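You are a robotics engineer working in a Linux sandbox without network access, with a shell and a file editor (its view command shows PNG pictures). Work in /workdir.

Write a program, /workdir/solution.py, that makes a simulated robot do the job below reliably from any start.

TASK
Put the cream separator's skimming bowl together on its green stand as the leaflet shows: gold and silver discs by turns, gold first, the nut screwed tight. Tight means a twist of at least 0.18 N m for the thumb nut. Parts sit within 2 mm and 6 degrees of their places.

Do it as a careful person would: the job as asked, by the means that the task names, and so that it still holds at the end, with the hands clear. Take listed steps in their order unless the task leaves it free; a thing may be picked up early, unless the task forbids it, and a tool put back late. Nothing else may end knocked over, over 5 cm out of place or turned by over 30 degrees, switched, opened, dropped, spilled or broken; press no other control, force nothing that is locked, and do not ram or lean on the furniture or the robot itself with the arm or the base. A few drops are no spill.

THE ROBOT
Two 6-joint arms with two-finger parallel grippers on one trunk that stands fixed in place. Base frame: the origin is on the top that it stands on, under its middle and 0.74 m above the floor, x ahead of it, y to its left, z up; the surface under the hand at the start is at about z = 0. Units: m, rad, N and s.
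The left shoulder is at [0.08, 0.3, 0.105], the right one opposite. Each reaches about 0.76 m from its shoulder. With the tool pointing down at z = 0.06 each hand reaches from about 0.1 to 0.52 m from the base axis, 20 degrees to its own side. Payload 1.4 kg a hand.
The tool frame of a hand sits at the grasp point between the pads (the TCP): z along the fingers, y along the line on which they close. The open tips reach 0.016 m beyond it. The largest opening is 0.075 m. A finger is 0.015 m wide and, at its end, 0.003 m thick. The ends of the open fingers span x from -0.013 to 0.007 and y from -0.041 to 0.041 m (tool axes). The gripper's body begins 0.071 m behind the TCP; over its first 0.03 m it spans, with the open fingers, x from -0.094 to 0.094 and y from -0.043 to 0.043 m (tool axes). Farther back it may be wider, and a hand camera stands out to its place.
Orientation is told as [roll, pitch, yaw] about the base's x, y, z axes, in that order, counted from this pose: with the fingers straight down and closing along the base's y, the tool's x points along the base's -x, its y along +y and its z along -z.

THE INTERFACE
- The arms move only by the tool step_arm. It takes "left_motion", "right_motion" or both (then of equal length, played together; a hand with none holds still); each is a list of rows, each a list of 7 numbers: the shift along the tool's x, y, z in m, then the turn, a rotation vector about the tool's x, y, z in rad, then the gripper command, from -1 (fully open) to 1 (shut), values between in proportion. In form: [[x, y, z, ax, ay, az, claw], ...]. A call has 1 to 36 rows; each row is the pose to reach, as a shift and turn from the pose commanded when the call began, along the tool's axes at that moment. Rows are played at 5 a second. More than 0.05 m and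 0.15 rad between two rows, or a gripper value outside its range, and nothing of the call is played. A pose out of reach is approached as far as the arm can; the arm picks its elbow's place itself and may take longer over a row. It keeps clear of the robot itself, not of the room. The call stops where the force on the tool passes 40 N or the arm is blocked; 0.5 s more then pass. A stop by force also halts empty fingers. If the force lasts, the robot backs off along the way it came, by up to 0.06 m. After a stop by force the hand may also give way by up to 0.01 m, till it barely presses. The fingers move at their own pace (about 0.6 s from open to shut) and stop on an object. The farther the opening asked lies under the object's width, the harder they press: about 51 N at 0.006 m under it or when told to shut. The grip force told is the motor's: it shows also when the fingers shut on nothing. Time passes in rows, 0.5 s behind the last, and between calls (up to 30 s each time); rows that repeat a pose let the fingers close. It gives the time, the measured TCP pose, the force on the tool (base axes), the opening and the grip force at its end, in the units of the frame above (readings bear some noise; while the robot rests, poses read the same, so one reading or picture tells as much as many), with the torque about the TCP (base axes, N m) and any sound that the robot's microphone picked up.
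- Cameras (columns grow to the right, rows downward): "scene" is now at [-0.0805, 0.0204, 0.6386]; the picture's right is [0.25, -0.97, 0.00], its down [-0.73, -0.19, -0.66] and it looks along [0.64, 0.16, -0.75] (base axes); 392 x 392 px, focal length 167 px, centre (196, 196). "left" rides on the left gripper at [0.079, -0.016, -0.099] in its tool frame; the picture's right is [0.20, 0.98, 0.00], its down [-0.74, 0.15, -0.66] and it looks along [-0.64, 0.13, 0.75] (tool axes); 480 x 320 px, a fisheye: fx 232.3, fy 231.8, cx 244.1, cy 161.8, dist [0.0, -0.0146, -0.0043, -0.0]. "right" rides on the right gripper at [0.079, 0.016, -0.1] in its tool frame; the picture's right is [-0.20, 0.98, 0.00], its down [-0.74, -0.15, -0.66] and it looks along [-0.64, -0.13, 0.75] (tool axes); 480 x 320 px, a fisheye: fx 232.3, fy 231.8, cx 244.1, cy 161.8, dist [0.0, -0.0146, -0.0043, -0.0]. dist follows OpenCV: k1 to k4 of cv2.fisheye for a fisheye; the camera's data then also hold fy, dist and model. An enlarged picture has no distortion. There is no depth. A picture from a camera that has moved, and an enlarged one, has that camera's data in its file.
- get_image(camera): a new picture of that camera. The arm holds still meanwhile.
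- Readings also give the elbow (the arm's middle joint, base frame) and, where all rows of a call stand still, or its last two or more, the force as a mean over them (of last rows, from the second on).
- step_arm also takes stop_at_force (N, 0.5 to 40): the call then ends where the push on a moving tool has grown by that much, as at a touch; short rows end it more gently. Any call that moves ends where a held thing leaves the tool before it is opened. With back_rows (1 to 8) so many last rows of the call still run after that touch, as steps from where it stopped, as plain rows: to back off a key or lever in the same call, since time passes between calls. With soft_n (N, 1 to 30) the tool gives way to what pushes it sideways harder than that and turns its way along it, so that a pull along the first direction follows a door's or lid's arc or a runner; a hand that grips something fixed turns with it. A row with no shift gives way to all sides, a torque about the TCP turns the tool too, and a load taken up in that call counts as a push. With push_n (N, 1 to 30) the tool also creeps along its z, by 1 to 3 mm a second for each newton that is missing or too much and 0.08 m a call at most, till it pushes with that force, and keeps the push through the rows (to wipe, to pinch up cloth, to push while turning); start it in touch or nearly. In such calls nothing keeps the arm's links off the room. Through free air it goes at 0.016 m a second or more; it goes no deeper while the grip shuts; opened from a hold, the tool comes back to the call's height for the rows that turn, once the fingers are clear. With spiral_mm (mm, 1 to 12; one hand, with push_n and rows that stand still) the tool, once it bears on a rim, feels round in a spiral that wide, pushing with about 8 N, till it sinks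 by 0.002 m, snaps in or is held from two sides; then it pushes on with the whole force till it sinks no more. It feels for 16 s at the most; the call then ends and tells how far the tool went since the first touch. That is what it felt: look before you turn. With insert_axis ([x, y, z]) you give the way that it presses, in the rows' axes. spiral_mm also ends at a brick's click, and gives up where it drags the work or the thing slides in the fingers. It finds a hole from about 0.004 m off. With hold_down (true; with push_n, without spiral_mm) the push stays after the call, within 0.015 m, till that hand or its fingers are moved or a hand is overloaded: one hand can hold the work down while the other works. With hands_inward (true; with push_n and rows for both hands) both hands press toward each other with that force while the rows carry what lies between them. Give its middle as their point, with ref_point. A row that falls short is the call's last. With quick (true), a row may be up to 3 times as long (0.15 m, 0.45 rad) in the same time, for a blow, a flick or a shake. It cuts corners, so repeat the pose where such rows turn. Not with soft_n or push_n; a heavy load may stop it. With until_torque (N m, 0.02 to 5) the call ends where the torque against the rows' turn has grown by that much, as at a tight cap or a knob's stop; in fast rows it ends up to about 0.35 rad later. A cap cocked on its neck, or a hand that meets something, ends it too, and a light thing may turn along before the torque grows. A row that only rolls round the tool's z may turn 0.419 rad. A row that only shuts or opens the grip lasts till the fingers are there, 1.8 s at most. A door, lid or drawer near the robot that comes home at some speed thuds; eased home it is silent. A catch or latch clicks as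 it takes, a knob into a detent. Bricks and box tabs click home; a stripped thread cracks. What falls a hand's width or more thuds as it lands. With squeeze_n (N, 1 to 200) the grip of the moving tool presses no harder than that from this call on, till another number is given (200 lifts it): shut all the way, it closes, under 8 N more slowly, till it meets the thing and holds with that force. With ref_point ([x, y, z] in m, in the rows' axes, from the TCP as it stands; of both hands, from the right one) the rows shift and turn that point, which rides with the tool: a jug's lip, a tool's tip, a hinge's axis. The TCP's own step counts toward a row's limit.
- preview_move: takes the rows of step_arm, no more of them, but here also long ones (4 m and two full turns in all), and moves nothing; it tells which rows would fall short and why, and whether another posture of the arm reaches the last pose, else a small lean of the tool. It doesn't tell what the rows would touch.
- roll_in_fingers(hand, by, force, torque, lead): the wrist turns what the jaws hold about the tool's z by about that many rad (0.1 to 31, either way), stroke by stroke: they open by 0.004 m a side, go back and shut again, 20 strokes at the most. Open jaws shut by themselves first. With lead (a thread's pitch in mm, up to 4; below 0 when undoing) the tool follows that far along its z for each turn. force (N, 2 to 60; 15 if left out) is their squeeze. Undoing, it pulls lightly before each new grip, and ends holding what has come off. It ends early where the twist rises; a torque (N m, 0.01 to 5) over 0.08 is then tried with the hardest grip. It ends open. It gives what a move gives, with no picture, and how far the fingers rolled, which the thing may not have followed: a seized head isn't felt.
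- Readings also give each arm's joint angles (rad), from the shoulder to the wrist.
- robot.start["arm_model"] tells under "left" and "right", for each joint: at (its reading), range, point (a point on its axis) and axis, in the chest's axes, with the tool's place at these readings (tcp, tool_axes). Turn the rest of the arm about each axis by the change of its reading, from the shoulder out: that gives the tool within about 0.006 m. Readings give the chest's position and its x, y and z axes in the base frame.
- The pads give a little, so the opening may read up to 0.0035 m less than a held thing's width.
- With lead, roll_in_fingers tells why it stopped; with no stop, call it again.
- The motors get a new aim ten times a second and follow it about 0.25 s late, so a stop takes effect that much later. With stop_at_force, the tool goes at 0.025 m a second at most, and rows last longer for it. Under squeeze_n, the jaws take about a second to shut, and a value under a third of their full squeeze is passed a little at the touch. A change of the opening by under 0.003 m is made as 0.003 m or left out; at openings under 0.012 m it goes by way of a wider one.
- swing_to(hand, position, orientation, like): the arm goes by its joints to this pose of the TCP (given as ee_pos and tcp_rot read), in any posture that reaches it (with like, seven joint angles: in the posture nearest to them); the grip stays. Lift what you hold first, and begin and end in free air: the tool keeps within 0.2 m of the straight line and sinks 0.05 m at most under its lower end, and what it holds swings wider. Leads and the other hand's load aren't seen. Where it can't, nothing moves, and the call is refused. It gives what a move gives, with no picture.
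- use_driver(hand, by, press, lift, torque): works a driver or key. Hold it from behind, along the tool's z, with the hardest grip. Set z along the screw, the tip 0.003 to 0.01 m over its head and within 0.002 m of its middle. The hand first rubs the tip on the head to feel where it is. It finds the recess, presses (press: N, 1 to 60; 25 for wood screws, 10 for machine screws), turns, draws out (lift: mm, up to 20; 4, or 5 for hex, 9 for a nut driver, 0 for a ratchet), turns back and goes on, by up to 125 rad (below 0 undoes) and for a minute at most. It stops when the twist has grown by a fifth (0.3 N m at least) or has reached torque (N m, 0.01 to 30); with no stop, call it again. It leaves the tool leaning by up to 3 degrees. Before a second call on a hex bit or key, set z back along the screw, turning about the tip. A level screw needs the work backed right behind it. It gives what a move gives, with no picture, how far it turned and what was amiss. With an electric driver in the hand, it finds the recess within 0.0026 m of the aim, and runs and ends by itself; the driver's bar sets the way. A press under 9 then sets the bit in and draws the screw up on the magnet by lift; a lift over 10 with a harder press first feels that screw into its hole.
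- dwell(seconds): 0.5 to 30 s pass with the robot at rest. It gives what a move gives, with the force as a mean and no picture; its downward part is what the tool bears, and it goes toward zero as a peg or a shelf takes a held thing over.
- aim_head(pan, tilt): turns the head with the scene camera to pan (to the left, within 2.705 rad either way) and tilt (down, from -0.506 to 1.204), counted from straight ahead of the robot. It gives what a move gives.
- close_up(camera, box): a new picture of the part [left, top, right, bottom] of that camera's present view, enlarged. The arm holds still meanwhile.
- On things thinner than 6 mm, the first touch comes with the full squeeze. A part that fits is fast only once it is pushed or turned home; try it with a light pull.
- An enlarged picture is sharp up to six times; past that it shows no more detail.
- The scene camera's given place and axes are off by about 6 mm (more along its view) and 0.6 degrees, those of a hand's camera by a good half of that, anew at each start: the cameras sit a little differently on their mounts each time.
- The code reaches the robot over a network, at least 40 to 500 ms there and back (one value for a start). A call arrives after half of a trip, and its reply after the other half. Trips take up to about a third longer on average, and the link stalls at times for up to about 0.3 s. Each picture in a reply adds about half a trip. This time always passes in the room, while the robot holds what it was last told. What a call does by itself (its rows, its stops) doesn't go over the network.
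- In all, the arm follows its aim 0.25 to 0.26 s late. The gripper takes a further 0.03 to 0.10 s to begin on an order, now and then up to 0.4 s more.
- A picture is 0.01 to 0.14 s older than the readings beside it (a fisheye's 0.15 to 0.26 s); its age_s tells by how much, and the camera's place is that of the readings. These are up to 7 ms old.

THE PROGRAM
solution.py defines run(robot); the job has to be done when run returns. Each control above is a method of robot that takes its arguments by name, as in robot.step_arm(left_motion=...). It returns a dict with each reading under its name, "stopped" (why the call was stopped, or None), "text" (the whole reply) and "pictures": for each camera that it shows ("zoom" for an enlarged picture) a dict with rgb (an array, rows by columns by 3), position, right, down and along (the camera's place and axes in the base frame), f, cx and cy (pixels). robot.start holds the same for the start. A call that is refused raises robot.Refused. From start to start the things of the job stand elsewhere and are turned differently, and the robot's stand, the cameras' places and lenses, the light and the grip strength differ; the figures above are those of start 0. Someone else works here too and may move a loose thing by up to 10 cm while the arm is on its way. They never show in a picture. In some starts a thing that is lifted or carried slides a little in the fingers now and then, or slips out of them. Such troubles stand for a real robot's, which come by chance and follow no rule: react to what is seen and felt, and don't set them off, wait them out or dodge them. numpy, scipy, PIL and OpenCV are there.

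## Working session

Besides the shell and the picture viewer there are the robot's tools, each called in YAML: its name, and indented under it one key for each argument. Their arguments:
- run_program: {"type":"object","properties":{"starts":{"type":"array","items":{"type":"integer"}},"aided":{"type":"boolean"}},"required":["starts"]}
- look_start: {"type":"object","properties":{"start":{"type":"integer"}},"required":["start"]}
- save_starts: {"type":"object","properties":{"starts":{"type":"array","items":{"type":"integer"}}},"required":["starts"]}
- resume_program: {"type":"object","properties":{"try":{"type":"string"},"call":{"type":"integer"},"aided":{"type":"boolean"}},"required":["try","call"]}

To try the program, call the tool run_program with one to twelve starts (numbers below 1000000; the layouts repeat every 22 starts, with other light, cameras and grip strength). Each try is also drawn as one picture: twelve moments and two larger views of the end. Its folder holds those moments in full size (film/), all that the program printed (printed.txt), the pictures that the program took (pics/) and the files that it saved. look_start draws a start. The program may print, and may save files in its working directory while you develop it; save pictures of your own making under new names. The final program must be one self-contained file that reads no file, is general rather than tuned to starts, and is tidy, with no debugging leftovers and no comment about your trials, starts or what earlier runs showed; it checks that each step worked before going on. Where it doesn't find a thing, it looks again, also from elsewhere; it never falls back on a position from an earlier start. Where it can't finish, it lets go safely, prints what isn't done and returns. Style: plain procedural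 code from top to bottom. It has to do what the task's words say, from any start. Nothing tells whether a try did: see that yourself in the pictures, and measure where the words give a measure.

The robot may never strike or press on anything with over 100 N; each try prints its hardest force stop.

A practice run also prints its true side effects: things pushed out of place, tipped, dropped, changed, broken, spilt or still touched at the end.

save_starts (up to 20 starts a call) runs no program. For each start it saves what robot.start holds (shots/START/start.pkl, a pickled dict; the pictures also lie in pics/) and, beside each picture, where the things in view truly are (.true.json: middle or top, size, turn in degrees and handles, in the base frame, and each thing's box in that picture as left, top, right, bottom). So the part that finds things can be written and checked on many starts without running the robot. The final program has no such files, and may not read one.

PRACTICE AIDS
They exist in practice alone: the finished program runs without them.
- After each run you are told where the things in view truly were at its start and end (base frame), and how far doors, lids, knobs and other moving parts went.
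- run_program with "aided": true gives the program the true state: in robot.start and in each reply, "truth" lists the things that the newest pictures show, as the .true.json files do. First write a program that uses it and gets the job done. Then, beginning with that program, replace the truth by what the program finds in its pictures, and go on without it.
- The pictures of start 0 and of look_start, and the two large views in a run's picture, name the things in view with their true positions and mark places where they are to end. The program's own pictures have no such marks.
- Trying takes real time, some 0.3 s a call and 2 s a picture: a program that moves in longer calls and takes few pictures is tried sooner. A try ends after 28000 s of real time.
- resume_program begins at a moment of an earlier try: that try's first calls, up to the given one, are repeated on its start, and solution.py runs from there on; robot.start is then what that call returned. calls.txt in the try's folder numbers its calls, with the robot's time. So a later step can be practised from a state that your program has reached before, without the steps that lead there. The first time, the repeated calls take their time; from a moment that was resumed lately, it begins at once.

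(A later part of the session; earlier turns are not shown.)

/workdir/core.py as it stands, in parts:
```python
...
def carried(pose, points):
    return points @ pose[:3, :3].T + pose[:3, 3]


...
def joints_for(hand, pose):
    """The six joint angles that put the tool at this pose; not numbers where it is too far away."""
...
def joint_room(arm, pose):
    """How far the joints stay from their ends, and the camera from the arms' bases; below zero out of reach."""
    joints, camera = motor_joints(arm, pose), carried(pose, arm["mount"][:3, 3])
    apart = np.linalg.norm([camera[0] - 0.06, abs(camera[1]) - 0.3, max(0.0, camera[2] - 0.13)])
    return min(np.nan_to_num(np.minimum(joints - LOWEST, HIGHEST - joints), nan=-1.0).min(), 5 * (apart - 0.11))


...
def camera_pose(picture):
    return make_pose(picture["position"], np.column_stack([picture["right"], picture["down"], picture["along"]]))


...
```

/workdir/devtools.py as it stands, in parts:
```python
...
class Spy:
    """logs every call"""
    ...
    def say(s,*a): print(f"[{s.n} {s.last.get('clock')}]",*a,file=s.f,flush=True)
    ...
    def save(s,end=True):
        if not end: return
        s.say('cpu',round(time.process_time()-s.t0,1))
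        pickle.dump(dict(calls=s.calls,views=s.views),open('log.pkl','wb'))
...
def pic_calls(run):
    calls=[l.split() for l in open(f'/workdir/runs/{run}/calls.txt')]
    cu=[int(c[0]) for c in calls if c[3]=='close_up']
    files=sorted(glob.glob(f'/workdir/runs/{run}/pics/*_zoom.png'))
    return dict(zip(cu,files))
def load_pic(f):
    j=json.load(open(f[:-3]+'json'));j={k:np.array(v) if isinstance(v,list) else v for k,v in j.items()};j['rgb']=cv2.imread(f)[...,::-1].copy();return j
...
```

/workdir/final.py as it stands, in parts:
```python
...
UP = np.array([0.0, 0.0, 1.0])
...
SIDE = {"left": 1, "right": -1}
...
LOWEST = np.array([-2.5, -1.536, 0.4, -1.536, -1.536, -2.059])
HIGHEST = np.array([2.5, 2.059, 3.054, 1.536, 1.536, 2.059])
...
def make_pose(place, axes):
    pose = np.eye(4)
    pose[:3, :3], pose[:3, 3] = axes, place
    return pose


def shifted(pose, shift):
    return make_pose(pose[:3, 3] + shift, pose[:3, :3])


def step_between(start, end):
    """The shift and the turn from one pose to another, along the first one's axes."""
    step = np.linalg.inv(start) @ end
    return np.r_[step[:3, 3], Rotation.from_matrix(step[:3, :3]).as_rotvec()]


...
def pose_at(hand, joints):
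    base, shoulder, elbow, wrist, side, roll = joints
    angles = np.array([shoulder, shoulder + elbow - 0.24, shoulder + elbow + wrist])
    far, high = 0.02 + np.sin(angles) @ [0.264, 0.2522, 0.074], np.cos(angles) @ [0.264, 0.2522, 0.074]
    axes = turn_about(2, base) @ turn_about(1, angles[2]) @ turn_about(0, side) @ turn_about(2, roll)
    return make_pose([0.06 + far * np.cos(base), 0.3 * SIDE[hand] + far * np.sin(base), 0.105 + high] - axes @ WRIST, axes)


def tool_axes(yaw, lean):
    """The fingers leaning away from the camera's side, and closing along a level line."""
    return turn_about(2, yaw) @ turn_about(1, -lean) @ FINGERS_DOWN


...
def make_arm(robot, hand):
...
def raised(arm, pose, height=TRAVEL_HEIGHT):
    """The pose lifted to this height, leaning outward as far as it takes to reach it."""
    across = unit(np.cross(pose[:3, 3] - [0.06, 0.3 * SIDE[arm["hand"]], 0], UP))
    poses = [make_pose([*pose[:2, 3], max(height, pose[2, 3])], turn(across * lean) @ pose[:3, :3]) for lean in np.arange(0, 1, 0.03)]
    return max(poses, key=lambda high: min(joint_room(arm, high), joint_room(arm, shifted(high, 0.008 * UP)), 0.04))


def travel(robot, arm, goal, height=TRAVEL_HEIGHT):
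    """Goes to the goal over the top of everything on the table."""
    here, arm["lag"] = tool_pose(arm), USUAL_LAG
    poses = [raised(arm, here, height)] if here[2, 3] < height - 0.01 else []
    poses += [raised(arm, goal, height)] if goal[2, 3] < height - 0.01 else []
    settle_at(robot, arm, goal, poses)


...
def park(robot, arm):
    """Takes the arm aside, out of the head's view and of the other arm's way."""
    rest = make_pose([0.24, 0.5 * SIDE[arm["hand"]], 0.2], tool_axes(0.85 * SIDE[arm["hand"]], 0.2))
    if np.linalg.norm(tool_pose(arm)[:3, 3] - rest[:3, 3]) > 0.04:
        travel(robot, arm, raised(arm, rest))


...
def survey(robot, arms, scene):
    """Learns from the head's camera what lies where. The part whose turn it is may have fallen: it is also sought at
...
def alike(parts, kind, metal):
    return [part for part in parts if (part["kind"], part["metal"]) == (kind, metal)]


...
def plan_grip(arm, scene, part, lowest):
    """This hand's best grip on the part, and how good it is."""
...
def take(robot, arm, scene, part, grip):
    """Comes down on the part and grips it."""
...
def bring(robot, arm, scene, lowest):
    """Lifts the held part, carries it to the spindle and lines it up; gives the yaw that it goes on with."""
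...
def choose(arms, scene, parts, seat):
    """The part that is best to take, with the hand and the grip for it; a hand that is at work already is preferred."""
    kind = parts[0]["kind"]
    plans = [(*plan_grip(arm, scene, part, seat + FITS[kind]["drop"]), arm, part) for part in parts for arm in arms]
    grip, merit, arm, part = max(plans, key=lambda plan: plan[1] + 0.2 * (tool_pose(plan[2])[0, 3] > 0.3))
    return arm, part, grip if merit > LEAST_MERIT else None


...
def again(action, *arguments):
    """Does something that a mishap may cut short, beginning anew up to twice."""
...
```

```bash
cd /workdir; cat src/e_survey.py; grep -rh -i "out of reach" runs/*/printed.txt | cut -c1-260 | sort | uniq -c | sort -rn | head -20
```

```text
# ---------------------------------------------------------------- surveying the table

TABLE_MIDDLE = np.array([0.33, 0.0, 0.0])
SURVEY_FOCUS = 750.0

# The map of the table: its corner, the size of a cell, and the place of every cell.
MAP_CORNER, MAP_CELL = np.array([0.05, -0.6]), 0.002
MAP_PLACES = np.stack(np.mgrid[0:300, 0:600], axis=-1) * MAP_CELL + MAP_CORNER

# The boards with their pegs and with the rails that the ring lies on, and the stand's plate.
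BOARDS = [{"size": (0.27, 0.25, BOARD_TOP), "pegs": [(x, 0.086) for x in (-0.09, 0, 0.09)], "rails": [(-0.09, -0.016), (-0.09, 0.008)]},
          {"size": (0.27, 0.18, BOARD_TOP), "pegs": [(x, y) for x in (-0.09, 0, 0.09) for y in (-0.045, 0.045)], "rails": []}]
RAIL_SIZE = (0.085, 0.006, 0.017)
PLATE_SIZE = (0.15, 0.11, 0.01)
ON_PEG = 0.018

# The leaflet on its prop, as seen from the middle of its lower edge, and the height taken for other big things.
LEAFLET = np.array([(x, y, z) for x, z in ((0, 0), (0.15, 0.26), (0.15, 0)) for y in (-0.21, 0.21)])
WALL_HEIGHT = 0.08

# The tilts, in degrees, of a part that stands level or with one side on a board, and of one that has fallen over.
STANDING_TILTS = (0, 13)
FALLEN_TILTS = {"ring": (), "distributor": (105,), "disc": (180,), "divider": (116, 180), "hood": (90, 180), "nut": (90,)}

# How well a profile has to fit to be taken for a part; the small and the plain ones fit other things too.
LEAST_SCORE = {"ring": 0.63, "distributor": 0.55, "disc": 0.56, "divider": 0.68, "hood": 0.6, "nut": 0.7}


def head_view(robot, target):
    """Six close-ups from the head about the target, joined into one view."""
    first = robot.start["pictures"]["scene"]
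    way = target - first["position"]
    robot.aim_head(pan=float(np.arctan2(way[1], way[0])), tilt=float(min(1.2, np.arctan2(-way[2], np.hypot(way[0], way[1])))))
    half, u, v = int(0.26 * first["f"]), int(first["cx"]), int(first["cy"])
    centre = np.round(np.array([3 * half, 2 * half]) * SURVEY_FOCUS / first["f"]) - 4
    rgb = np.zeros((int(2 * centre[1]), int(2 * centre[0]), 3), np.uint8)
    for left, top in itertools.product((u - 3 * half, u - half, u + half), (v - 2 * half, v)):
        box = [left - 1, top - 1, left + 2 * half + 1, top + 2 * half + 1]
        tile = robot.close_up(camera="scene", box=box)["pictures"]["zoom"]
        scale = SURVEY_FOCUS / tile["f"]
        shift = centre - 0.5 - scale * (np.array([tile["cx"], tile["cy"]]) - 0.5)
        cv2.warpAffine(tile["rgb"], np.c_[np.eye(2) * scale, shift], rgb.shape[1::-1], rgb, cv2.INTER_LINEAR, cv2.BORDER_TRANSPARENT)
    return make_view({"rgb": rgb, "f": SURVEY_FOCUS, "cx": centre[0], "cy": centre[1]}, camera_pose(tile))


def table_map(view, image, height):
    """The image as it would look from straight above, were everything in it at this height."""
    pixels = project(view, np.dstack([MAP_PLACES, np.full(MAP_PLACES.shape[:2], height)]))
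    return cv2.remap(image, pixels.astype(np.float32), None, cv2.INTER_LINEAR)


def colour_masks(view):
    """How pale each pixel is, and whether it is dark grey, green, or patterned beside the table's wood."""
    rgb = cv2.GaussianBlur(view["rgb"], (0, 0), 1.5).astype(np.float32) + 4
    middle = table_map(view, rgb, 0.0)[30:250, 100:500].reshape(-1, 3)
    middle = middle[middle[:, 0] > 0]
    wood = np.median(middle[middle[:, 2] / middle[:, 0] < np.percentile(middle[:, 2] / middle[:, 0], 40)], axis=0)
    red, green, blue = (rgb / wood).transpose(2, 0, 1)
    is_green = (green > 1.25 * red) & (green ** 2 > 1.25 * red * blue)
    is_dark = (blue > 1.35 * red) & (green < 0.8) & ~is_green
    contrast = np.linalg.norm(cv2.morphologyEx(view["tone"], cv2.MORPH_GRADIENT, np.ones((3, 3))), axis=2)
    is_patterned = cv2.blur((contrast > max(0.08, 2 * np.median(contrast))).astype(np.float32), (21, 21)) > 0.6
    return [mask.astype(np.float32) for mask in (rgb[..., 2] / rgb[..., 0], is_dark, is_green, is_patterned)]


def find_block(mask, size, yaws):
    """The rectangle of this size whose edge best follows the mask's edge on the map."""
    cells, fits = np.round(np.array(size[1::-1]) / MAP_CELL / 2).astype(int) * 2, []
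    for yaw in yaws:
        turning = cv2.getRotationMatrix2D((299.5, 149.5), np.degrees(-yaw), 1) + [[0, 0, 0], [0, 0, 150]]
        turned = cv2.warpAffine(mask, turning, (600, 600))
        inner, whole, outer = (cv2.boxFilter(turned, -1, tuple(int(n) for n in cells + more), normalize=False) for more in (-12, 0, 12))
        _, score, _, at = cv2.minMaxLoc((2 * whole - inner - outer) / (12 * cells.sum()))
        middle = (cv2.invertAffineTransform(turning) @ [at[0] - 0.5, at[1] - 0.5, 1])[::-1] * MAP_CELL + MAP_CORNER
        fits.append({"middle": middle, "yaw": yaw, "size": np.array(size), "score": score})
    return best_fit(fits)


def beyond(block, places):
    """How far these places lie outside the block's outline; below zero inside it."""
    local = (places - block["middle"]) @ turn_about(2, block["yaw"])[:2, :2]
    return (np.abs(local) - block["size"][:2] / 2).max(axis=-1)


def block_pose(block, height):
    return make_pose([*block["middle"], height], turn_about(2, block["yaw"]))


def find_leaflet(pale, stand):
    """The leaflet's corners, by the long line behind the stand where the wood ends; an empty list if there is none."""
    step = np.clip((pale - np.roll(pale, 15, axis=0)) / 0.25, 0, 1) * (MAP_PLACES[..., 0] > stand["foot"][0] + 0.04)
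    strip = find_block(step, (0.03, 0.42, 0), np.radians(np.arange(-20, 21)))
    return [carried(block_pose(strip, 0), LEAFLET - [0.015, 0, 0])] * bool(strip["score"] > 0.25)


def find_furnishings(view, placed):
    """The boards with their pegs and rails, the stand, the leaflet, and how far each cell of the map is from the
    big things round about; None unless the boards and the stand are seen."""
    pale, dark, green, patterned = (table_map(view, mask, BOARD_TOP) for mask in colour_masks(view))
    scene = {"blocks": [], "pegs": []}
    for board in BOARDS:
        block = find_block(dark, board["size"], np.radians(np.arange(-30, 31)))
        dark[beyond(block, MAP_PLACES) < 0.004] = 0
        pose = block_pose(block, BOARD_TOP)
        scene["pegs"] += [make_body("peg", carried(pose, np.array([*peg, 0]))) for peg in board["pegs"]]
        scene["blocks"] += [block] + [dict(block, middle=carried(pose, np.array([*rail, 0]))[:2], size=np.array(RAIL_SIZE))
                                      for rail in board["rails"]]
    plate = find_block(green, PLATE_SIZE, np.radians(np.arange(0, 180, 3)))
    stand = find_body(view, assembly(make_body("stand", [*plate["middle"], 0]), placed), (), 0.01, tilt=0.01)
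    scene["blocks"].append(plate)
    scene["stand"] = make_body("stand", on_level(view, stand, 0.0)["foot"])
    known = np.min([beyond(block, MAP_PLACES) for block in scene["blocks"]], axis=0) < 0.006
    bare = ~known & (np.abs(MAP_PLACES - TABLE_MIDDLE[:2]) < [0.15, 0.3]).all(axis=-1)
    pale = np.where(known, 0, pale - np.percentile(pale[bare], 80) + green / 2)
    scene["walls"] = find_leaflet(pale, scene["stand"])
    square = np.ones((33, 33), np.uint8)
    white, whitish, rug = (cv2.morphologyEx(mask.astype(np.uint8), cv2.MORPH_OPEN, square)
                           for mask in (pale > 0.21, pale > 0.13, patterned > 0.5))
    big = cv2.dilate(white, square, iterations=2) & whitish | rug
    for wall in scene["walls"]:
        cv2.fillConvexPoly(big, cv2.convexHull(np.round((wall[:, :2] - MAP_CORNER) / MAP_CELL)[:, ::-1].astype(np.int32)), 1)
    scene["room"] = np.minimum(cv2.distanceTransform(1 - big, cv2.DIST_L2, 5) * MAP_CELL, 1)
    return scene if min(block["score"] for block in scene["blocks"]) > 0.35 else None


def room_at(scene, places):
    cells = np.clip(np.round((places[..., :2] - MAP_CORNER) / MAP_CELL).astype(int), 0, np.array(MAP_PLACES.shape[:2]) - 1)
    return scene["room"][cells[..., 0], cells[..., 1]]


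def on_level(view, body, height):
    """The body moved along the line of sight to this height."""
    ray = body["foot"] - view["eye"]
    return dict(body, foot=view["eye"] + ray * (height - view["eye"][2]) / ray[2])


def radius_of(body):
    return max(r for r, _, _ in PROFILES[body["kind"]]) * 1e-3


def height_of(kind):
    return max(z for _, z, _ in PROFILES[kind]) * 1e-3


def middle_of(body):
    return body["foot"] + body["axis"] * height_of(body["kind"]) / 2


def apart(one, other):
    return np.linalg.norm(one["foot"][:2] - other["foot"][:2])


def ground_at(scene, places):
    return np.max([(beyond(block, places[..., :2]) < 0) * block["size"][2] for block in scene["blocks"]], axis=0)


def resting(scene, part):
    """The part at the height at which it rests on a peg, on the rails, on a board, on an edge or on the table."""
    place, radius = part["foot"][:2], radius_of(part)
    if is_fallen(part):
        points = surface_points(part, 24)
        return dict(part, foot=part["foot"] + UP * (ground_at(scene, points) - points[:, 2]).max())
    if part["kind"] in ("disc", "divider") and any(apart(peg, part) < 0.015 for peg in scene["pegs"]):
        return dict(part, foot=np.array([*place, ON_PEG]), axis=UP)
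    angles = np.arange(72) * np.pi / 36
    ground = ground_at(scene, place + (radius - 0.002) * np.c_[np.cos(angles), np.sin(angles)])
    if tilt_of(part) > 0.08 and ground.max() > ground.min():
        return dict(part, foot=np.array([*place, ground.min() + radius * np.sin(tilt_of(part))]))
    return dict(part, foot=np.array([*place, ground.max()]), axis=UP)


def in_picture(view, body):
    """The share of the body that lies within the picture."""
    pixels = project(view, surface_points(body))
    return np.mean(((pixels > 0) & (pixels < view["free"].shape[::-1])).all(axis=1))


def candidates(view, scene, kind, tilts, count):
    """The places on the table that look most like a part of this kind at one of these tilts, each with its best fit."""
    guesses, kept = [], []
    for tilt in np.radians(tilts):
        for axis in leaning(UP, tilt, 4 + int(12 * np.sin(tilt))):
            level = 0.01 - surface_points(make_body(kind, [0, 0, 0], axis))[:, 2].min()
            for x, y in itertools.product(np.arange(0.14, 0.6, 0.08), np.arange(-0.44, 0.45, 0.08)):
                body = make_body(kind, [x, y, level], axis)
                if in_picture(view, body) > 0.3:
                    guesses += [on_level(view, guess, level) for guess in likely_shifts(view, body, (), 0.042, 3)]
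    for guess in sorted(guesses, key=lambda guess: -guess["rough"]):
        new = len(kept) < count and all(apart(guess, other) > 0.02 or guess["axis"] @ other["axis"] < 0.8 for other in kept)
        if new and room_at(scene, guess["foot"]) > 0 and in_picture(view, guess) > 0.7:
            kept.append(guess)
    return [dict(find_body(view, guess, (), 0.008, (0, 0.2)), level=guess["foot"][2]) for guess in kept]


def metal_of(view, disc):
    """Whether a disc's cone, outside or inside, is gold or silver; None for the other parts."""
    if disc["kind"] != "disc":
        return None
    points = surface_points(dict(disc, shape=[(r, wall - r, 1) for r in (18.3, 21.3, 24.3) for wall in (26.4, 29.6)]), 36)
    pixels = project(view, points[~hidden_by(disc, points, view["eye"])])[None].astype(np.float32)
    red, _, blue = cv2.remap(view["rgb"], pixels, None, cv2.INTER_LINEAR, borderMode=cv2.BORDER_REPLICATE)[0].T + 1.0
    return "gold" if np.median(blue / red) < 0.55 else "silver"


def failures_with(scene, part):
    """The hand and the yaw of each try that has failed on such a part lying there."""
    return [(hand, yaw) for thing, hand, yaw in scene["failures"]
            if thing["kind"] == part["kind"] and apart(thing, part) < 0.015 and thing["axis"] @ part["axis"] > 0.8]


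def fits_in_view(view, scene, kind, tilts, count):
    """The parts of this kind that may show. A fit counts less where an earlier view had it too, and where tries have
    failed; it ranks lower where it has fallen over, and much lower where it would have to lean on something."""
    fits = []
    for fit in candidates(view, scene, kind, tilts, count):
        part = resting(scene, on_level(view, fit, fit["level"]))
        part = resting(scene, on_level(view, fit, part["foot"][2]))
        stale = fit_body(view["earlier"], fit, (), 2.5, 0.001, 0.01)["score"] if "earlier" in view else 0.0
        failures = len(failures_with(scene, part))
        score = fit["score"] - max(0.0, stale - 0.3) - 0.04 * failures
        leans = all(abs(np.degrees(tilt_of(part)) - tilt) > 20 for tilt in FALLEN_TILTS[kind])
        doubt = is_fallen(part) * (0.04 + 0.11 * leans) * (1 + failures)
        fits.append(dict(part, metal=metal_of(view, fit), score=score, rank=score - doubt))
    return fits


def add_parts(view, scene, fits):
    """Takes the best fits for the parts that are still missing, none in the place of another thing or behind it."""
    for part in sorted(fits, key=lambda fit: -fit["rank"]):
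        sort, middle = (part["kind"], part["metal"]), middle_of(part)
        missing = [step[:2] for step in STEPS[len(scene["placed"]):]].count(sort) > len(alike(scene["parts"], *sort))
        others = scene["parts"] + [assembly(scene["stand"], scene["placed"])]
        pegs = [] if part["foot"][2] == ON_PEG or is_fallen(part) else scene["pegs"]
        alone = all(np.linalg.norm((middle - middle_of(other))[:2]) > 0.65 * (radius_of(part) + radius_of(other)) for other in others + pegs)
        shows = room_at(scene, middle) > 0 and not any(hidden_by(other, middle[None], view["eye"])[0] for other in others)
        if part["score"] > LEAST_SCORE[part["kind"]] and missing and alone and shows:
            scene["parts"].append(part)
    trace("parts", None, view, scene["parts"] + [scene["stand"]])  #dev


def survey(robot, arms, scene):
    """Learns from the head's camera what lies where. The part whose turn it is may have fallen: it is also sought at
    every tilt, wherever the picture has changed since the first survey."""
    for arm in arms:
        park(robot, arm)
    for aside in (0.0, 0.05, -0.05):
        view = head_view(robot, TABLE_MIDDLE + [aside, aside, 0])
        furnishings = find_furnishings(view, scene["placed"])
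        if furnishings:
            break
    scene.update(furnishings or {}, parts=[])
    require("stand" in scene, "the boards and the stand are not to be seen")
    kinds = [kind for kind, _, _ in STEPS[len(scene["placed"]):]]
    fits = [fit for kind in sorted(set(kinds))
            for fit in fits_in_view(view, scene, kind, STANDING_TILTS, len(kinds) // 2 + kinds.count(kind) + 6)]
    if scene.setdefault("first view", view) is not view:
        tilts = range(0, max(FALLEN_TILTS[kinds[0]], default=70) + 16, 20)
        fits += fits_in_view(dict(view, earlier=scene["first view"], maps={}), scene, kinds[0], tilts, 24)
    add_parts(view, scene, fits)
    for arm in arms:
        if arm["stand"] is None or apart(arm["stand"], scene["stand"]) > 0.025:
            arm["stand"] = dict(scene["stand"], sighted=False)


def search_from_above(robot, arms, scene, kind, metal):
    """Looks over the table with the hands' cameras until such a part is clearly seen."""
    for arm in arms:
        for x, y in ((0.22, 0.12), (0.34, 0.1), (0.4, 0.3), (0.26, 0.33)):
            if not alike(scene["parts"], kind, metal):
                place = np.array([x, y * SIDE[arm["hand"]], 0.2])
                travel(robot, arm, raised(arm, make_pose(place, tool_axes(outward_yaw(arm, place) / 2, 0.0))))
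                view = look(robot, arm, [make_body("hood", tool_pose(arm)[:3, 3] * [1, 1, 0] + [0.06, 0, 0])], 80)
                fits = fits_in_view(view, scene, kind, STANDING_TILTS + FALLEN_TILTS[kind], 12)
                add_parts(view, scene, [fit for fit in fits if fit["rank"] > LEAST_SCORE[kind] + 0.07])
        park(robot, arm)


def alike(parts, kind, metal):
    return [part for part in parts if (part["kind"], part["metal"]) == (kind, metal)]
      5 Trying again: a pose was out of reach
      2 The left hand could not be taken aside: a pose was out of reach
      2 Stopped: a pose was out of reach. Not done: disc, disc, divider, hood, nut
      1 The right hand could not be taken aside: a pose was out of reach
      1 Stopped: a pose was out of reach. Not done: hood, nut, disc, disc, disc, disc, disc, disc, disc, disc
```

```bash
cd /workdir; sed -n 53,95p devtools.py; grep -rh -i "out of reach" runs/*/log.txt | cut -c1-420 | head -12; grep -rh -i "preview\|fall short" runs/*/log.txt runs/*/printed.txt | cut -c1-420 | head -12
```

```text
class Spy:
    """logs every call"""
    def __init__(s,robot):
        s.r=robot;s.start=robot.start;s.Refused=robot.Refused;s.calls=[];s.views=[];s.n=0;s.last=robot.start;s.truth=robot.start.get('truth');s.pic=None
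        s.f=open('log.txt','w');core.trace=s.trace;core.snap=s.snap;core.keep=s.keep;s.t0=time.process_time()
    def __getattr__(s,name):
        def call(**k):
            r=getattr(s.r,name)(**k);s.n+=1
            s.calls.append((name,k,{a:b for a,b in r.items() if a!='pictures'}))
            if 'clock' in r and name!='close_up': s.last=r
            if r.get('truth'): s.truth=r['truth']
            if r.get('stopped'): s.say('STOPPED',r['stopped'])
            if 'out of reach' in r['text'] and name!='preview_move': s.say('REACH',[l for l in r['text'].splitlines() if 'out of reach' in l])
            extra=[l for l in r['text'].splitlines() if not l.startswith(('clock','left','right','chest','head','pictures','truth','zoom')) and l.strip()]
            if extra and name!='close_up': s.say('TEXT',' | '.join(extra)[:300])
            return r
        return call
    def say(s,*a): print(f"[{s.n} {s.last.get('clock')}]",*a,file=s.f,flush=True)
    def trace(s,tag,arm=None,view=None,bodies=(),guess=None,**k):
        o=[tag]
        if tag in('PART','TROUBLE'): s.save(False)
        if arm:
            h=arm['hand'];o+=[h[0].upper()]
            if view is None:
                o+=['w%.1f g%.0f'%(arm['width']*1e3,arm['force']),'F',s.last.get(h+'_contact_force'),'lag',np.round((arm['aim']-pose_at(h,arm['joints']))[:3,3]*1e3,1)]
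        for b in bodies if tag!='parts' or len(bodies)!=14 else ():o+=[b['kind'],'%.2f'%b.get('score',0)]
        if guess is not None: o+=['d',np.round((bodies[-1]['foot']-guess['foot'])*1e3,1),'ax',np.round(np.degrees(bodies[-1]['axis'][:2]),1)]
        for a,b in k.items(): o+=[a,np.round(b,1) if not isinstance(b,str) else b]
        if view is not None:
            o.insert(0,f'v{len(s.views)}')
            s.views.append(dict(tag=tag,n=s.n,view={a:view[a] for a in('rgb','f','centre','eye','axes')},bodies=[{a:c for a,c in b.items() if a not in('source','info')} for b in bodies],guess=guess,truth=s.truth,arm=arm and {a:arm[a] for a in('hand','joints','offsets','mount','aim','width')}))
        s.say(*o)
    def snap(s,robot,arm,bodies,tag):
        if getattr(s,'snaps',True): s.trace(tag,arm,look(robot,arm,bodies),bodies)
    def nut(s):
        t={o['name']:o for o in s.truth or []};n=t.get('thumb nut',{});return str((n.get('foot_top_z'),n.get('yaw'),s.last.get('left_wrist_torque',[0]*3)[2],s.last.get('right_wrist_torque',[0]*3)[2]))
    def keep(s,state):
        pickle.dump(state,open(f'state{s.n}.pkl','wb'));s.say('STATE')
    def save(s,end=True):
        if not end: return
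        s.say('cpu',round(time.process_time()-s.t0,1))
        pickle.dump(dict(calls=s.calls,views=s.views),open('log.pkl','wb'))
def review(e):
[36 68.5] TROUBLE L w14.9 g0 F [1.6, -0.5, -0.9] lag [-1.1  0.7  1.8] text a pose was out of reach
[194 333.5] REACH ['left hand out of reach, approached as far as the arm can: row 18 (row 18: joint 4 at its end (1 is at the shoulder); short by 0.012 m and 0.052 rad)']
[194 333.5] TROUBLE text in park: a pose was out of reach
[140 326.4] REACH ['right hand out of reach, approached as far as the arm can: row 24 (row 24: the arm would meet the other arm; short by 0.008 m and 0.035 rad)']
[142 328.0] REACH ['right hand out of reach, approached as far as the arm can: row 1 (row 1: the arm would meet the other arm; short by 0.019 m and 0.035 rad)']
[142 328.0] TROUBLE L w62.4 g32 F [-1.2, 1.4, 0.2] lag [ 2.  -6.7  5.7] text a pose was out of reach
[143 329.0] REACH ['left hand out of reach, approached as far as the arm can: row 2 (row 2: the arm would meet the other arm; short by 0.011 m and 0.017 rad)']
[143 329.0] TROUBLE text in free_hand: a pose was out of reach
[144 329.8] REACH ['left hand out of reach, approached as far as the arm can: row 1 (row 1: the arm would meet the other arm; short by 0.01 m and 0.017 rad)']
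[144 329.8] TROUBLE text in free_hand: a pose was out of reach
[145 330.6] REACH ['left hand out of reach, approached as far as the arm can: row 1 (row 1: the arm would meet the other arm; short by 0.009 m and 0.017 rad)']
[145 330.6] TROUBLE text in free_hand: a pose was out of reach
```

```bash
cd /workdir; cat > tmp/sol_near.py <<'E'
import sys; sys.path.insert(0,'/workdir')
from devtools import *
import traceback
def run(robot):
    spy=Spy(robot); robot=spy
    try:
        arms, scene = [make_arm(robot, hand) for hand in SIDE], {"placed": [], "parts": [], "failures": []}
        for arm in arms:
            again(calibrate_camera, robot, arm); again(park, robot, arm)
        survey(robot, arms, scene)
        golds=alike(scene['parts'],'disc','gold')
        part=min(golds,key=lambda p:np.hypot(p['foot'][0]-.06,abs(p['foot'][1])-.3))
        spy.say([ (a['hand'],plan_grip(a,scene,part,0.075)[1]) for a in arms])
        arm,part,grip=choose(arms,scene,[part],0.065)
        try:
            take(robot,arm,scene,part,grip)
            spy.say('joints',arm['joints'].round(3),'offsets',arm['offsets'].round(3))
            bring(robot,arm,scene,0.075)
        except Trouble as t:
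            spy.say('TROUBLE',t,'joints',arm['joints'].round(3),'offsets',arm['offsets'].round(3))
            spy.say(spy.last['text'])
            name,k,_=spy.calls[-1]; rows=list(k.values())[0]; spy.say(np.round(rows,3))
        for dz in (0.02,0.05,0.1):
            r=robot.preview_move(**{arm['hand']+'_motion':[[*step_between(arm['aim'],shifted(arm['aim'],UP*dz*k/3)),1.0] for k in (1,2,3)]})
            spy.say(r)
    except Exception: spy.say(traceback.format_exc())
    spy.save()
E
cp tmp/sol_near.py solution.py
```

```text
(no output)
```

run_program:
  starts: [36,42]
  aided: true

```text
start 36: the program ran to its end; ended at 73 s after 28 calls; force stops 0; side effects: skim disc4 is still touched; picture: runs/031_start36/film.png
truly, at the start (base frame, m): bowl stand middle [0.426, 0.028, 0.061], turned 72.0 degrees; rubber ring middle [0.242, -0.212, 0.02], turned -94.0 degrees; distributor middle [0.342, -0.205, 0.037], turned 88.0 degrees; studded disc middle [0.276, 0.303, 0.026], turned -89.0 degrees; plain disc middle [0.367, 0.214, 0.026], turned -49.0 degrees; studded disc middle [0.457, 0.215, 0.026], turned -9.0 degrees; plain disc middle [0.277, 0.213, 0.026], turned 31.0 degrees; studded disc middle [0.177, -0.207, 0.012], turned -85.0 degrees; plain disc middle [0.456, 0.305, 0.026], turned 111.0 degrees; studded disc middle [0.366, 0.304, 0.026], turned 151.0 degrees; plain disc middle [0.338, -0.128, 0.026], turned -174.0 degrees; dividing disc middle [0.427, -0.135, 0.033], turned -94.0 degrees; bowl hood middle [0.411, -0.259, 0.042], turned -88.0 degrees; thumb nut middle [0.296, -0.297, 0.015], turned -94.0 degrees; disc board middle [0.366, 0.259, 0.019], turned -89.0 degrees; hood board middle [0.332, -0.214,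 0.019], turned -94.0 degrees
truly, at the end (base frame, m): bowl stand middle [0.426, 0.028, 0.061], turned 72.0 degrees; rubber ring middle [0.242, -0.212, 0.02], turned -94.0 degrees; distributor middle [0.342, -0.205, 0.037], turned 88.0 degrees; studded disc middle [0.276, 0.303, 0.026], turned -89.0 degrees; plain disc middle [0.367, 0.214, 0.026], turned -49.0 degrees; studded disc middle [0.457, 0.215, 0.026], turned -9.0 degrees; plain disc middle [0.277, 0.213, 0.026], turned 31.0 degrees; studded disc middle [0.17, -0.218, 0.154], turned -86.0 degrees; plain disc middle [0.456, 0.305, 0.026], turned 111.0 degrees; studded disc middle [0.366, 0.304, 0.026], turned 151.0 degrees; plain disc middle [0.338, -0.128, 0.026], turned -174.0 degrees; dividing disc middle [0.428, -0.135, 0.033], turned -94.0 degrees; bowl hood middle [0.411, -0.259, 0.042], turned -88.0 degrees; thumb nut middle [0.296, -0.297, 0.015], turned -94.0 degrees; hood board middle [0.332, -0.214, 0.019], turned -94.0 degrees; green t-shirt middle [0.442, 0.518, 0.038], its own corners (two of the hem, then the upper outer ends) [[0.372, 0.519, 0.006], [0.429, 0.518, 0.005], [0.469, 0.424, 0.005], [0.382, 0.6, 0.009]], the middle of its top edge [0.534, 0.512, 0.006], 21% lying open

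start 42: the program ran to its end; ended at 93 s after 33 calls; force stops 0; side effects: skim disc0 is still touched; picture: runs/031_start42/film.png
truly, at the start (base frame, m): bowl stand middle [0.388, 0.049, 0.061], turned 98.0 degrees; rubber ring middle [0.287, -0.214, 0.02], turned -90.0 degrees; distributor middle [0.382, -0.214, 0.037], turned -90.0 degrees; studded disc middle [0.235, 0.309, 0.014], turned -172.0 degrees; plain disc middle [0.377, 0.213, 0.026], turned -50.0 degrees; studded disc middle [0.467, 0.213, 0.026], turned -10.0 degrees; plain disc middle [0.287, 0.213, 0.026], turned 30.0 degrees; studded disc middle [0.223, -0.118, 0.013], turned 116.0 degrees; plain disc middle [0.467, 0.303, 0.026], turned 110.0 degrees; studded disc middle [0.377, 0.303, 0.026], turned 150.0 degrees; plain disc middle [0.321, -0.147, 0.016], turned -88.0 degrees; dividing disc middle [0.467, -0.124, 0.033], turned -90.0 degrees; bowl hood middle [0.526, -0.289, 0.039], turned -130.0 degrees; thumb nut middle [0.361, -0.276, 0.015], turned -10.0 degrees; disc board middle [0.377, 0.258, 0.019], turned -90.0 degrees; hood board middle [0.377, -0.21, 0.019], turned -90.0 degrees
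truly, at the end (base frame, m): bowl stand middle [0.388, 0.049, 0.061], turned 98.0 degrees; rubber ring middle [0.287, -0.214, 0.02], turned -90.0 degrees; distributor middle [0.382, -0.214, 0.037], turned -90.0 degrees; studded disc middle [0.388, 0.05, 0.103], turned 108.0 degrees; plain disc middle [0.377, 0.213, 0.026], turned -50.0 degrees; studded disc middle [0.467, 0.213, 0.026], turned -10.0 degrees; plain disc middle [0.287, 0.213, 0.026], turned 30.0 degrees; studded disc middle [0.223, -0.118, 0.013], turned 116.0 degrees; plain disc middle [0.467, 0.303, 0.026], turned 110.0 degrees; studded disc middle [0.377, 0.303, 0.026], turned 150.0 degrees; plain disc middle [0.321, -0.147, 0.016], turned -88.0 degrees; dividing disc middle [0.467, -0.124, 0.033], turned -90.0 degrees; bowl hood middle [0.526, -0.289, 0.039], turned -130.0 degrees; thumb nut middle [0.361, -0.276, 0.015], turned -10.0 degrees; disc board middle [0.377, 0.258, 0.019], turned -90.0 degrees; bowl leaflet middle [0.628, 0.058, 0.133], turned -89.0 degrees
```

```bash
cd /workdir; cp final.py solution.py; for s in 36 42; do echo == $s; sed -n '/PART/,$p' runs/031_start$s/log.txt | cut -c1-330; done
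```

```text
== 36
[15 24.1] PART R w74.9 g0 F [1.9, -2.3, 2.8] lag [ 0.9 -1.5  0.1] kind disc gold foot [ 179.7 -217.7    5.1] tilt 10.9 grip [-15.5  30.   -3.    0. ] merit 1.3
[17 59.2] v5 sight R disc 0.74 d [14.2  2.1  2.9] ax [-11.7   2.8]
[19 63.0] v6 sight R disc 0.76 d [-1.1  1.6 -0.1] ax [-10.2   3.4]
[21 66.7] v7 sight R disc 0.77 d [-0.9  1.4  0.2] ax [-9.9  2.8]
[21 66.7] miss R w65.0 g0 F [-0.2, -0.2, 0.0] lag [ 1.7  0.7 -0.8] miss [0.4 0.3] roll [ 3.7 -0.9  8.4]
[22 68.3] down R w64.6 g0 F [-11.9, 5.0, 23.5] lag [ 2.2  2.1 -3.3] err [ 0.7 -1.2 -0.4  5.1  1.  -5.6]
[23 69.9] shut R w52.2 g17 F [-8.9, 1.4, 17.8] lag [ 2.6  7.3 -2.8]
[23 69.9] joints [ 1.182 -0.601  2.723  0.929  0.734  1.394] offsets [-0.004  0.006  0.021 -0.011 -0.045  0.009]
[25 72.6] REACH ['right hand out of reach, approached as far as the arm can: row 3 (row 3: joint 4 at its end (1 is at the shoulder); short by 0.005 m and 0.0 rad)']
[25 72.6] TROUBLE a pose was out of reach joints [ 1.232 -0.679  2.189  1.51   0.758  1.419] offsets [-0.004  0.006  0.021 -0.011 -0.045  0.009]
[25 72.6] clock: 72.6
left_ee_pos: [0.2414, 0.5013, 0.1993]
left_tcp_rot: [-0.004, -0.206, 0.852]
left_contact_force: [0.5, 0.4, 0.1]
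left_wrist_torque: [-0.01, 0.04, 0.02]
left_gripper_width: 0.0749
left_gripper_force: 0.1
left_joint angles: [-0.84, 0.014, 0.0, 1.497, 1.424, 1.571, 0.012]
left_elbow: [0.0759, 0.3179, 0.3689]
right_ee_pos: [0.1766, -0.2184, 0.1614]
right_tcp_rot: [0.024, -0.766, -0.246]
right_contact_force: [0.6, -1.0, -2.8]
right_wrist_torque: [0.04, 0.08, 0.02]
right_gripper_width: 0.0522
right_gripper_force: 17.0
right_joint angles: [1.232, -0.681, 0.0, 2.19, 1.51, 2.328, 1.419]
right_elbow: [0.0111, -0.4382, 0.3098]
right hand out of reach, approached as far as the arm can: row 3 (row 3: joint 4 at its end (1 is at the shoulder); short by 0.005 m and 0.0 rad)
right joints allow a turn about the tool's z of: [0.175, -1.396]
chest position: [0.0001, -0.0, 0.105]
chest axes: [[1.0, 0.0, 0.0], [0.0, 1.0, 0.0], [0.0, 0.0, 1.0]]
head pan, tilt: [-0.007, 0.988]
[25 72.6] [[-0.024 -0.009 -0.026  0.028 -0.012 -0.02   1.   ]
 [-0.048 -0.01  -0.053  0.011 -0.025 -0.008  1.   ]
 [-0.069 -0.009 -0.079 -0.035 -0.025 -0.001  1.   ]
 [-0.075  0.021 -0.09  -0.075  0.04  -0.079  1.   ]
 [-0.084  0.045 -0.096 -0.096  0.089 -0.15   1.   ]
 [-0.093  0.071 -0.099 -0.125  0.132 -0.22   1.   ]
 [-0.104  0.098 -0.098 -0.162  0.168 -0.291  1.   ]
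 [-0.116  0.125 -0.094 -0.207  0.198 -0.361  1.   ]
 [-0.128  0.152 -0.086 -0.258  0.218 -0.431  1.   ]
 [-0.142  0.179 -0.074 -0.314  0.23  -0.502  1.   ]
 [-0.156  0.205 -0.059 -0.373  0.232 -0.572  1.   ]
 [-0.171  0.23  -0.039 -0.435  0.223 -0.642  1.   ]
 [-0.186  0.253 -0.017 -0.499  0.204 -0.713  1.   ]
 [-0.201  0.274  0.009 -0.562  0.174 -0.784  1.   ]
 [-0.216  0.29   0.038 -0.603  0.145 -0.832  1.   ]
 [-0.217  0.289  0.039 -0.578  0.147 -0.799  1.   ]
 [-0.211  0.29   0.043 -0.548  0.142 -0.775  1.   ]
 [-0.21   0.289  0.042 -0.553  0.15  -0.785  1.   ]
 [-0.21   0.289  0.042 -0.553  0.15  -0.785  1.   ]]
[26 72.6] {'stopped': None, 'text': 'right hand would fall short: row 2, 3 (row 2: joint 4 at its end (1 is at the shoulder); short by 0.007 m and 0.0 rad; no clear posture reaches the last pose from here; it does with the tool turned by [0.07, 0.262, 0.0] rad about the base axes)', 'right hand would fall short': 'row 2, 3 (row 
[27 72.6] {'stopped': None, 'text': 'right hand would fall short: row 1, 2, 3 (row 1: joint 4 at its end (1 is at the shoulder); short by 0.009 m and 0.0 rad; no clear posture reaches the last pose from here; it does with the tool turned by [0.175, 0.157, 0.122] rad about the base axes)', 'right hand would fall short': 'row 1, 2
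[28 72.6] {'stopped': None, 'text': 'right hand would fall short: row 1, 2, 3 (row 1: joint 4 at its end (1 is at the shoulder); short by 0.029 m and 0.0 rad; no clear posture reaches the last pose from here; it does with the tool turned by [0.175, -0.052, 0.175] rad about the base axes)', 'right hand would fall short': 'row 1, 
[28 72.6] cpu 44.9
== 42
[15 26.4] PART L w75.1 g0 F [1.0, 1.0, 0.6] lag [ 0.3  0.5 -0.2] kind disc gold foot [237.4 306.2   7.4] tilt 16.0 grip [42. 25.  0.  0.] merit 0.5
[17 63.5] v5 sight L disc 0.71 d [5.1 4.8 2.9] ax [-16.3  -0.2]
[19 68.2] v6 sight L disc 0.76 d [-1.6  0.6  0. ] ax [-15.5   0.2]
[21 73.0] v7 sight L disc 0.79 d [-1.  -0.2 -0.4] ax [-15.1   0.1]
[21 73.0] miss L w65.1 g0 F [-0.1, -0.7, 2.0] lag [ 1.8 -0.2  1.1] miss [-0.8  0.5] roll [ 3.2 -4.7  3. ]
[22 75.5] down L w64.8 g0 F [-4.7, -3.8, 15.8] lag [ 1.8 -1.6 -2. ] err [-0.4  0.9  0.5 -0.9  2.8  2.9]
[23 77.7] shut L w52.9 g16 F [-5.4, 1.9, 7.5] lag [ 1.5 -3.7 -0.4]
[23 77.7] joints [-0.122 -0.892  2.818  0.645 -0.385 -0.808] offsets [-0.007 -0.004 -0.008  0.029  0.009  0.006]
[26 84.3] v8 both L disc 0.70 stand 0.79 d [-6.  -4.8  5.7] ax [0.1 1. ]
[26 84.3] line up L w52.9 g16 F [-0.1, -0.2, 0.8] lag [ 2.  -1.1  0.5] miss [  5.    2.2 136.9] tilt [ 1.8 -1.3] foot [ 5.4 -0.  15.2]
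[28 87.6] v9 both L disc 0.68 stand 0.79 d [-0.5 -0.9  0.9] ax [0.2 0.5]
[28 87.6] line up L w52.9 g16 F [4.5, -3.7, 2.3] lag [ 2.  -1.1  2.5] miss [-1.000e-01 -3.000e-01  1.272e+02] tilt [ 0.1 -0.4] foot [ 5.4 -0.  15.3]
[30 90.9] v10 both L disc 0.76 stand 0.78 d [-0.7 -0.4 -0.6] ax [0.2 0.2]
[30 90.9] line up L w52.9 g16 F [2.6, -2.5, 2.1] lag [ 1.5 -1.8  1.6] miss [ 1.   0.3 94.6] tilt [-0.1  0.2] foot [ 5.3 -0.  15.4]
[31 90.9] TEXT every row is in reach
[31 90.9] {'stopped': None, 'text': 'every row is in reach', 'every row is in reach': '', 'truth': [{'name': 'bowl stand', 'centre': [0.388, 0.049, 0.061], 'size': [0.15, 0.11, 0.121], 'yaw': 98.0, 'tilt': 0, 'foot_top_z': [0.0, 0.121]}, {'name': 'rubber ring', 'centre': [0.287, -0.214, 0.02], 'size': [0.064, 0.062, 0.005], 'yaw
[32 90.9] TEXT every row is in reach
[32 90.9] {'stopped': None, 'text': 'every row is in reach', 'every row is in reach': '', 'truth': [{'name': 'bowl stand', 'centre': [0.388, 0.049, 0.061], 'size': [0.15, 0.11, 0.121], 'yaw': 98.0, 'tilt': 0, 'foot_top_z': [0.0, 0.121]}, {'name': 'rubber ring', 'centre': [0.287, -0.214, 0.02], 'size': [0.064, 0.062, 0.005], 'yaw
[33 90.9] TEXT every row is in reach
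[33 90.9] {'stopped': None, 'text': 'every row is in reach', 'every row is in reach': '', 'truth': [{'name': 'bowl stand', 'centre': [0.388, 0.049, 0.061], 'size': [0.15, 0.11, 0.121], 'yaw': 98.0, 'tilt': 0, 'foot_top_z': [0.0, 0.121]}, {'name': 'rubber ring', 'centre': [0.287, -0.214, 0.02], 'size': [0.064, 0.062, 0.005], 'yaw
[33 90.9] cpu 45.2
```

```bash
cd /workdir; cat > tmp/q.py <<'E'
import sys;sys.path.insert(0,'/workdir')
from devtools import *
np.set_printoptions(suppress=True,precision=3,linewidth=160)
class R: pass
r=R();r.start=pickle.load(open('/workdir/shots/0/start.pkl','rb'));arm=make_arm(r,'left')
m=pic_calls('030_start42')
for c in (146,148,150):
    f=m[c] if isinstance(m[c],str) else m[c][0]
    p=load_pic(f); T=camera_pose(p)@np.linalg.inv(arm['mount'])
    print(c,T[:3,3],joints_for('left',T),joint_room(arm,T),p['position'])
for dz in np.arange(-.012,.05,.007):
    P=shifted(T,UP*dz); print(dz.round(3),joints_for('left',P),joint_room(arm,P).round(3),carried(P,arm['mount'][:3,3]))
print(r.start['arm_model']['left'])
E
python tmp/q.py; sed -n '/PART/,$p' runs/031_start36/log.txt | grep "^\[26" | cut -c1-900
```

```text
146 [0.39  0.044 0.126] [-0.657  0.363  1.398  0.985 -0.005 -0.032] 0.5514434988659134 [0.291 0.096 0.186]
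148 [0.232 0.301 0.066] [-0.395 -1.005  2.722  0.838 -0.629 -1.054] 0.0994478424015282 [0.149 0.205 0.081]
150 [0.23  0.307 0.037] [-0.373 -0.991  2.829  0.733 -0.639 -1.021] 0.07862150774532041 [0.149 0.211 0.051]
-0.012 [-0.373 -0.986  2.876  0.681 -0.639 -1.021] 0.079 [0.149 0.211 0.039]
-0.005 [-0.373 -0.989  2.849  0.712 -0.639 -1.021] 0.079 [0.149 0.211 0.046]
0.002 [-0.373 -0.991  2.821  0.741 -0.639 -1.021] 0.079 [0.149 0.211 0.053]
0.009 [-0.373 -0.991  2.794  0.769 -0.639 -1.021] 0.079 [0.149 0.211 0.06 ]
0.016 [-0.373 -0.99   2.766  0.796 -0.639 -1.021] 0.079 [0.149 0.211 0.067]
0.023 [-0.373 -0.988  2.738  0.822 -0.639 -1.021] 0.079 [0.149 0.211 0.074]
0.03 [-0.373 -0.985  2.709  0.847 -0.639 -1.021] 0.079 [0.149 0.211 0.081]
0.037 [-0.373 -0.981  2.681  0.871 -0.639 -1.021] 0.079 [0.149 0.211 0.088]
0.044 [-0.373 -0.976  2.652  0.895 -0.639 -1.021] 0.079 [0.149 0.211 0.095]
{'at': [0.00401, 0.43162, 0.0, 1.29748, 1.40516, 1.56242, 0.01326], 'range': [[-2.58309, 3.01942], [-1.53589, 2.05949], [0.0, 0.0], [0.03491, 3.05433], [-1.53589, 1.53589], [0.03491, 3.10669], [-2.05949, 2.05949]], 'point': [[0.06, 0.3, -0.0409], [0.08, 0.2999, 0.0], [0.08, 0.2999, 0.0], [0.1905, 0.2994, 0.2398], [0.4419, 0.2984, 0.2604], [0.4819, 0.2983, 0.1867], [0.4426, 0.2982, 0.1511]], 'axis': [[0.0, 0.0, -1.0], [0.0041, 1.0, 0.0], [0.0, 0.0, 0.0], [0.0041, 1.0, 0.0], [0.0041, 1.0, 0.0], [1.0, -0.0041, 0.0072], [-0.0072, 0.0084, 0.9999]], 'slides': [False, False, False, False, False, False, False], 'tcp': [0.3996, 0.2967, 0.0198], 'tool_axes': [[-0.9999, -0.0091, -0.0071], [-0.0091, 0.9999, -0.0084], [0.0072, -0.0084, -0.9999]]}
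[26 72.6] {'stopped': None, 'text': 'right hand would fall short: row 2, 3 (row 2: joint 4 at its end (1 is at the shoulder); short by 0.007 m and 0.0 rad; no clear posture reaches the last pose from here; it does with the tool turned by [0.07, 0.262, 0.0] rad about the base axes)', 'right hand would fall short': 'row 2, 3 (row 2: joint 4 at its end (1 is at the shoulder); short by 0.007 m and 0.0 rad; no clear posture reaches the last pose from here; it does with the tool turned by [0.07, 0.262, 0.0] rad about the base axes)', 'truth': [{'name': 'bowl stand', 'centre': [0.426, 0.028, 0.061], 'size': [0.15, 0.11, 0.121], 'yaw': 72.0, 'tilt': 0, 'foot_top_z': [0.0, 0.121]}, {'name': 'rubber ring', 'centre': [0.242, -0.212, 0.02], 'size': [0.064, 0.062, 0.005], 'yaw': -94.0, 'tilt': 0, 'foot_top_z': [0.017, 0.022]}, {'name': 'distributor', 'centre': [0.342, -0.205, 0.037], 'size': [0.049, 
```

```bash
cd /workdir; cat > tmp/sol_map.py <<'E'
import sys; sys.path.insert(0,'/workdir')
from devtools import *
import traceback,time
def run(robot):
    core.trace=lambda *a,**k:0
    arms=[make_arm(robot,h) for h in SIDE]
    for arm in arms: park(robot,arm)
    rng=np.random.default_rng(int(abs(robot.start['left_ee_pos'][0])*1e6)); out=[]; t0=time.time()
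    for arm in arms:
        h=arm['hand']; s=SIDE[h]
        travel(robot,arm,raised(arm,make_pose([0.36,0.22*s,0.16],tool_axes(-0.25*s,0.3))))
        j0=joints_for(h,arm['aim'])
        def probe(j,j1):
            path=[j0+(j1-j0)*t for t in np.linspace(0,1,9)[1:]]+[j1+(j-j1)*t for t in np.linspace(0,1,29)[1:]]
            rows=[[*step_between(arm['aim'],pose_at(h,q)),-1.0] for q in path]
            try: r=robot.preview_move(**{h+'_motion':rows})['text']
            except robot.Refused as e: r='REFUSED '+str(e)
            out.append((h,np.array(path),r))
        if h=='left':
            T=pose_at(h,np.array([-0.373,-0.991,2.829,0.733,-0.639,-1.021]))
            for dz in(0.04,0,-0.025): probe(joints_for(h,shifted(T,UP*dz)),np.array([-0.3,-0.4,2.3,0.8,-0.3,-0.5])); print(out[-1][2][:300])
        n=0
        while n<(500 if h=='left' else 200) and time.time()-t0<900:
            a=rng.uniform(-1.7,1.0)*s; d=rng.uniform(0.08,0.24); z=rng.uniform(0.0,0.1) if rng.random()<.7 else rng.uniform(0.1,0.22)
            yaw=a+rng.uniform(-1.75,1.75); lean=rng.uniform(-0.15,0.9)
            def J(d): return joints_for(h,make_pose([0.06+d*np.cos(a),0.3*s+d*np.sin(a),z],tool_axes(yaw,lean)))
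            j,j1=J(d),J(d+0.13)
            ok=lambda j: np.isfinite(j).all() and (j>LOWEST+.01).all() and (j<HIGHEST-.01).all()
            if ok(j) and ok(j1): probe(j,j1); n+=1
        park(robot,arm)
    pickle.dump(out,open('map.pkl','wb')); print(len(out),time.time()-t0)
E
cp tmp/sol_map.py solution.py
```

```text
(no output)
```

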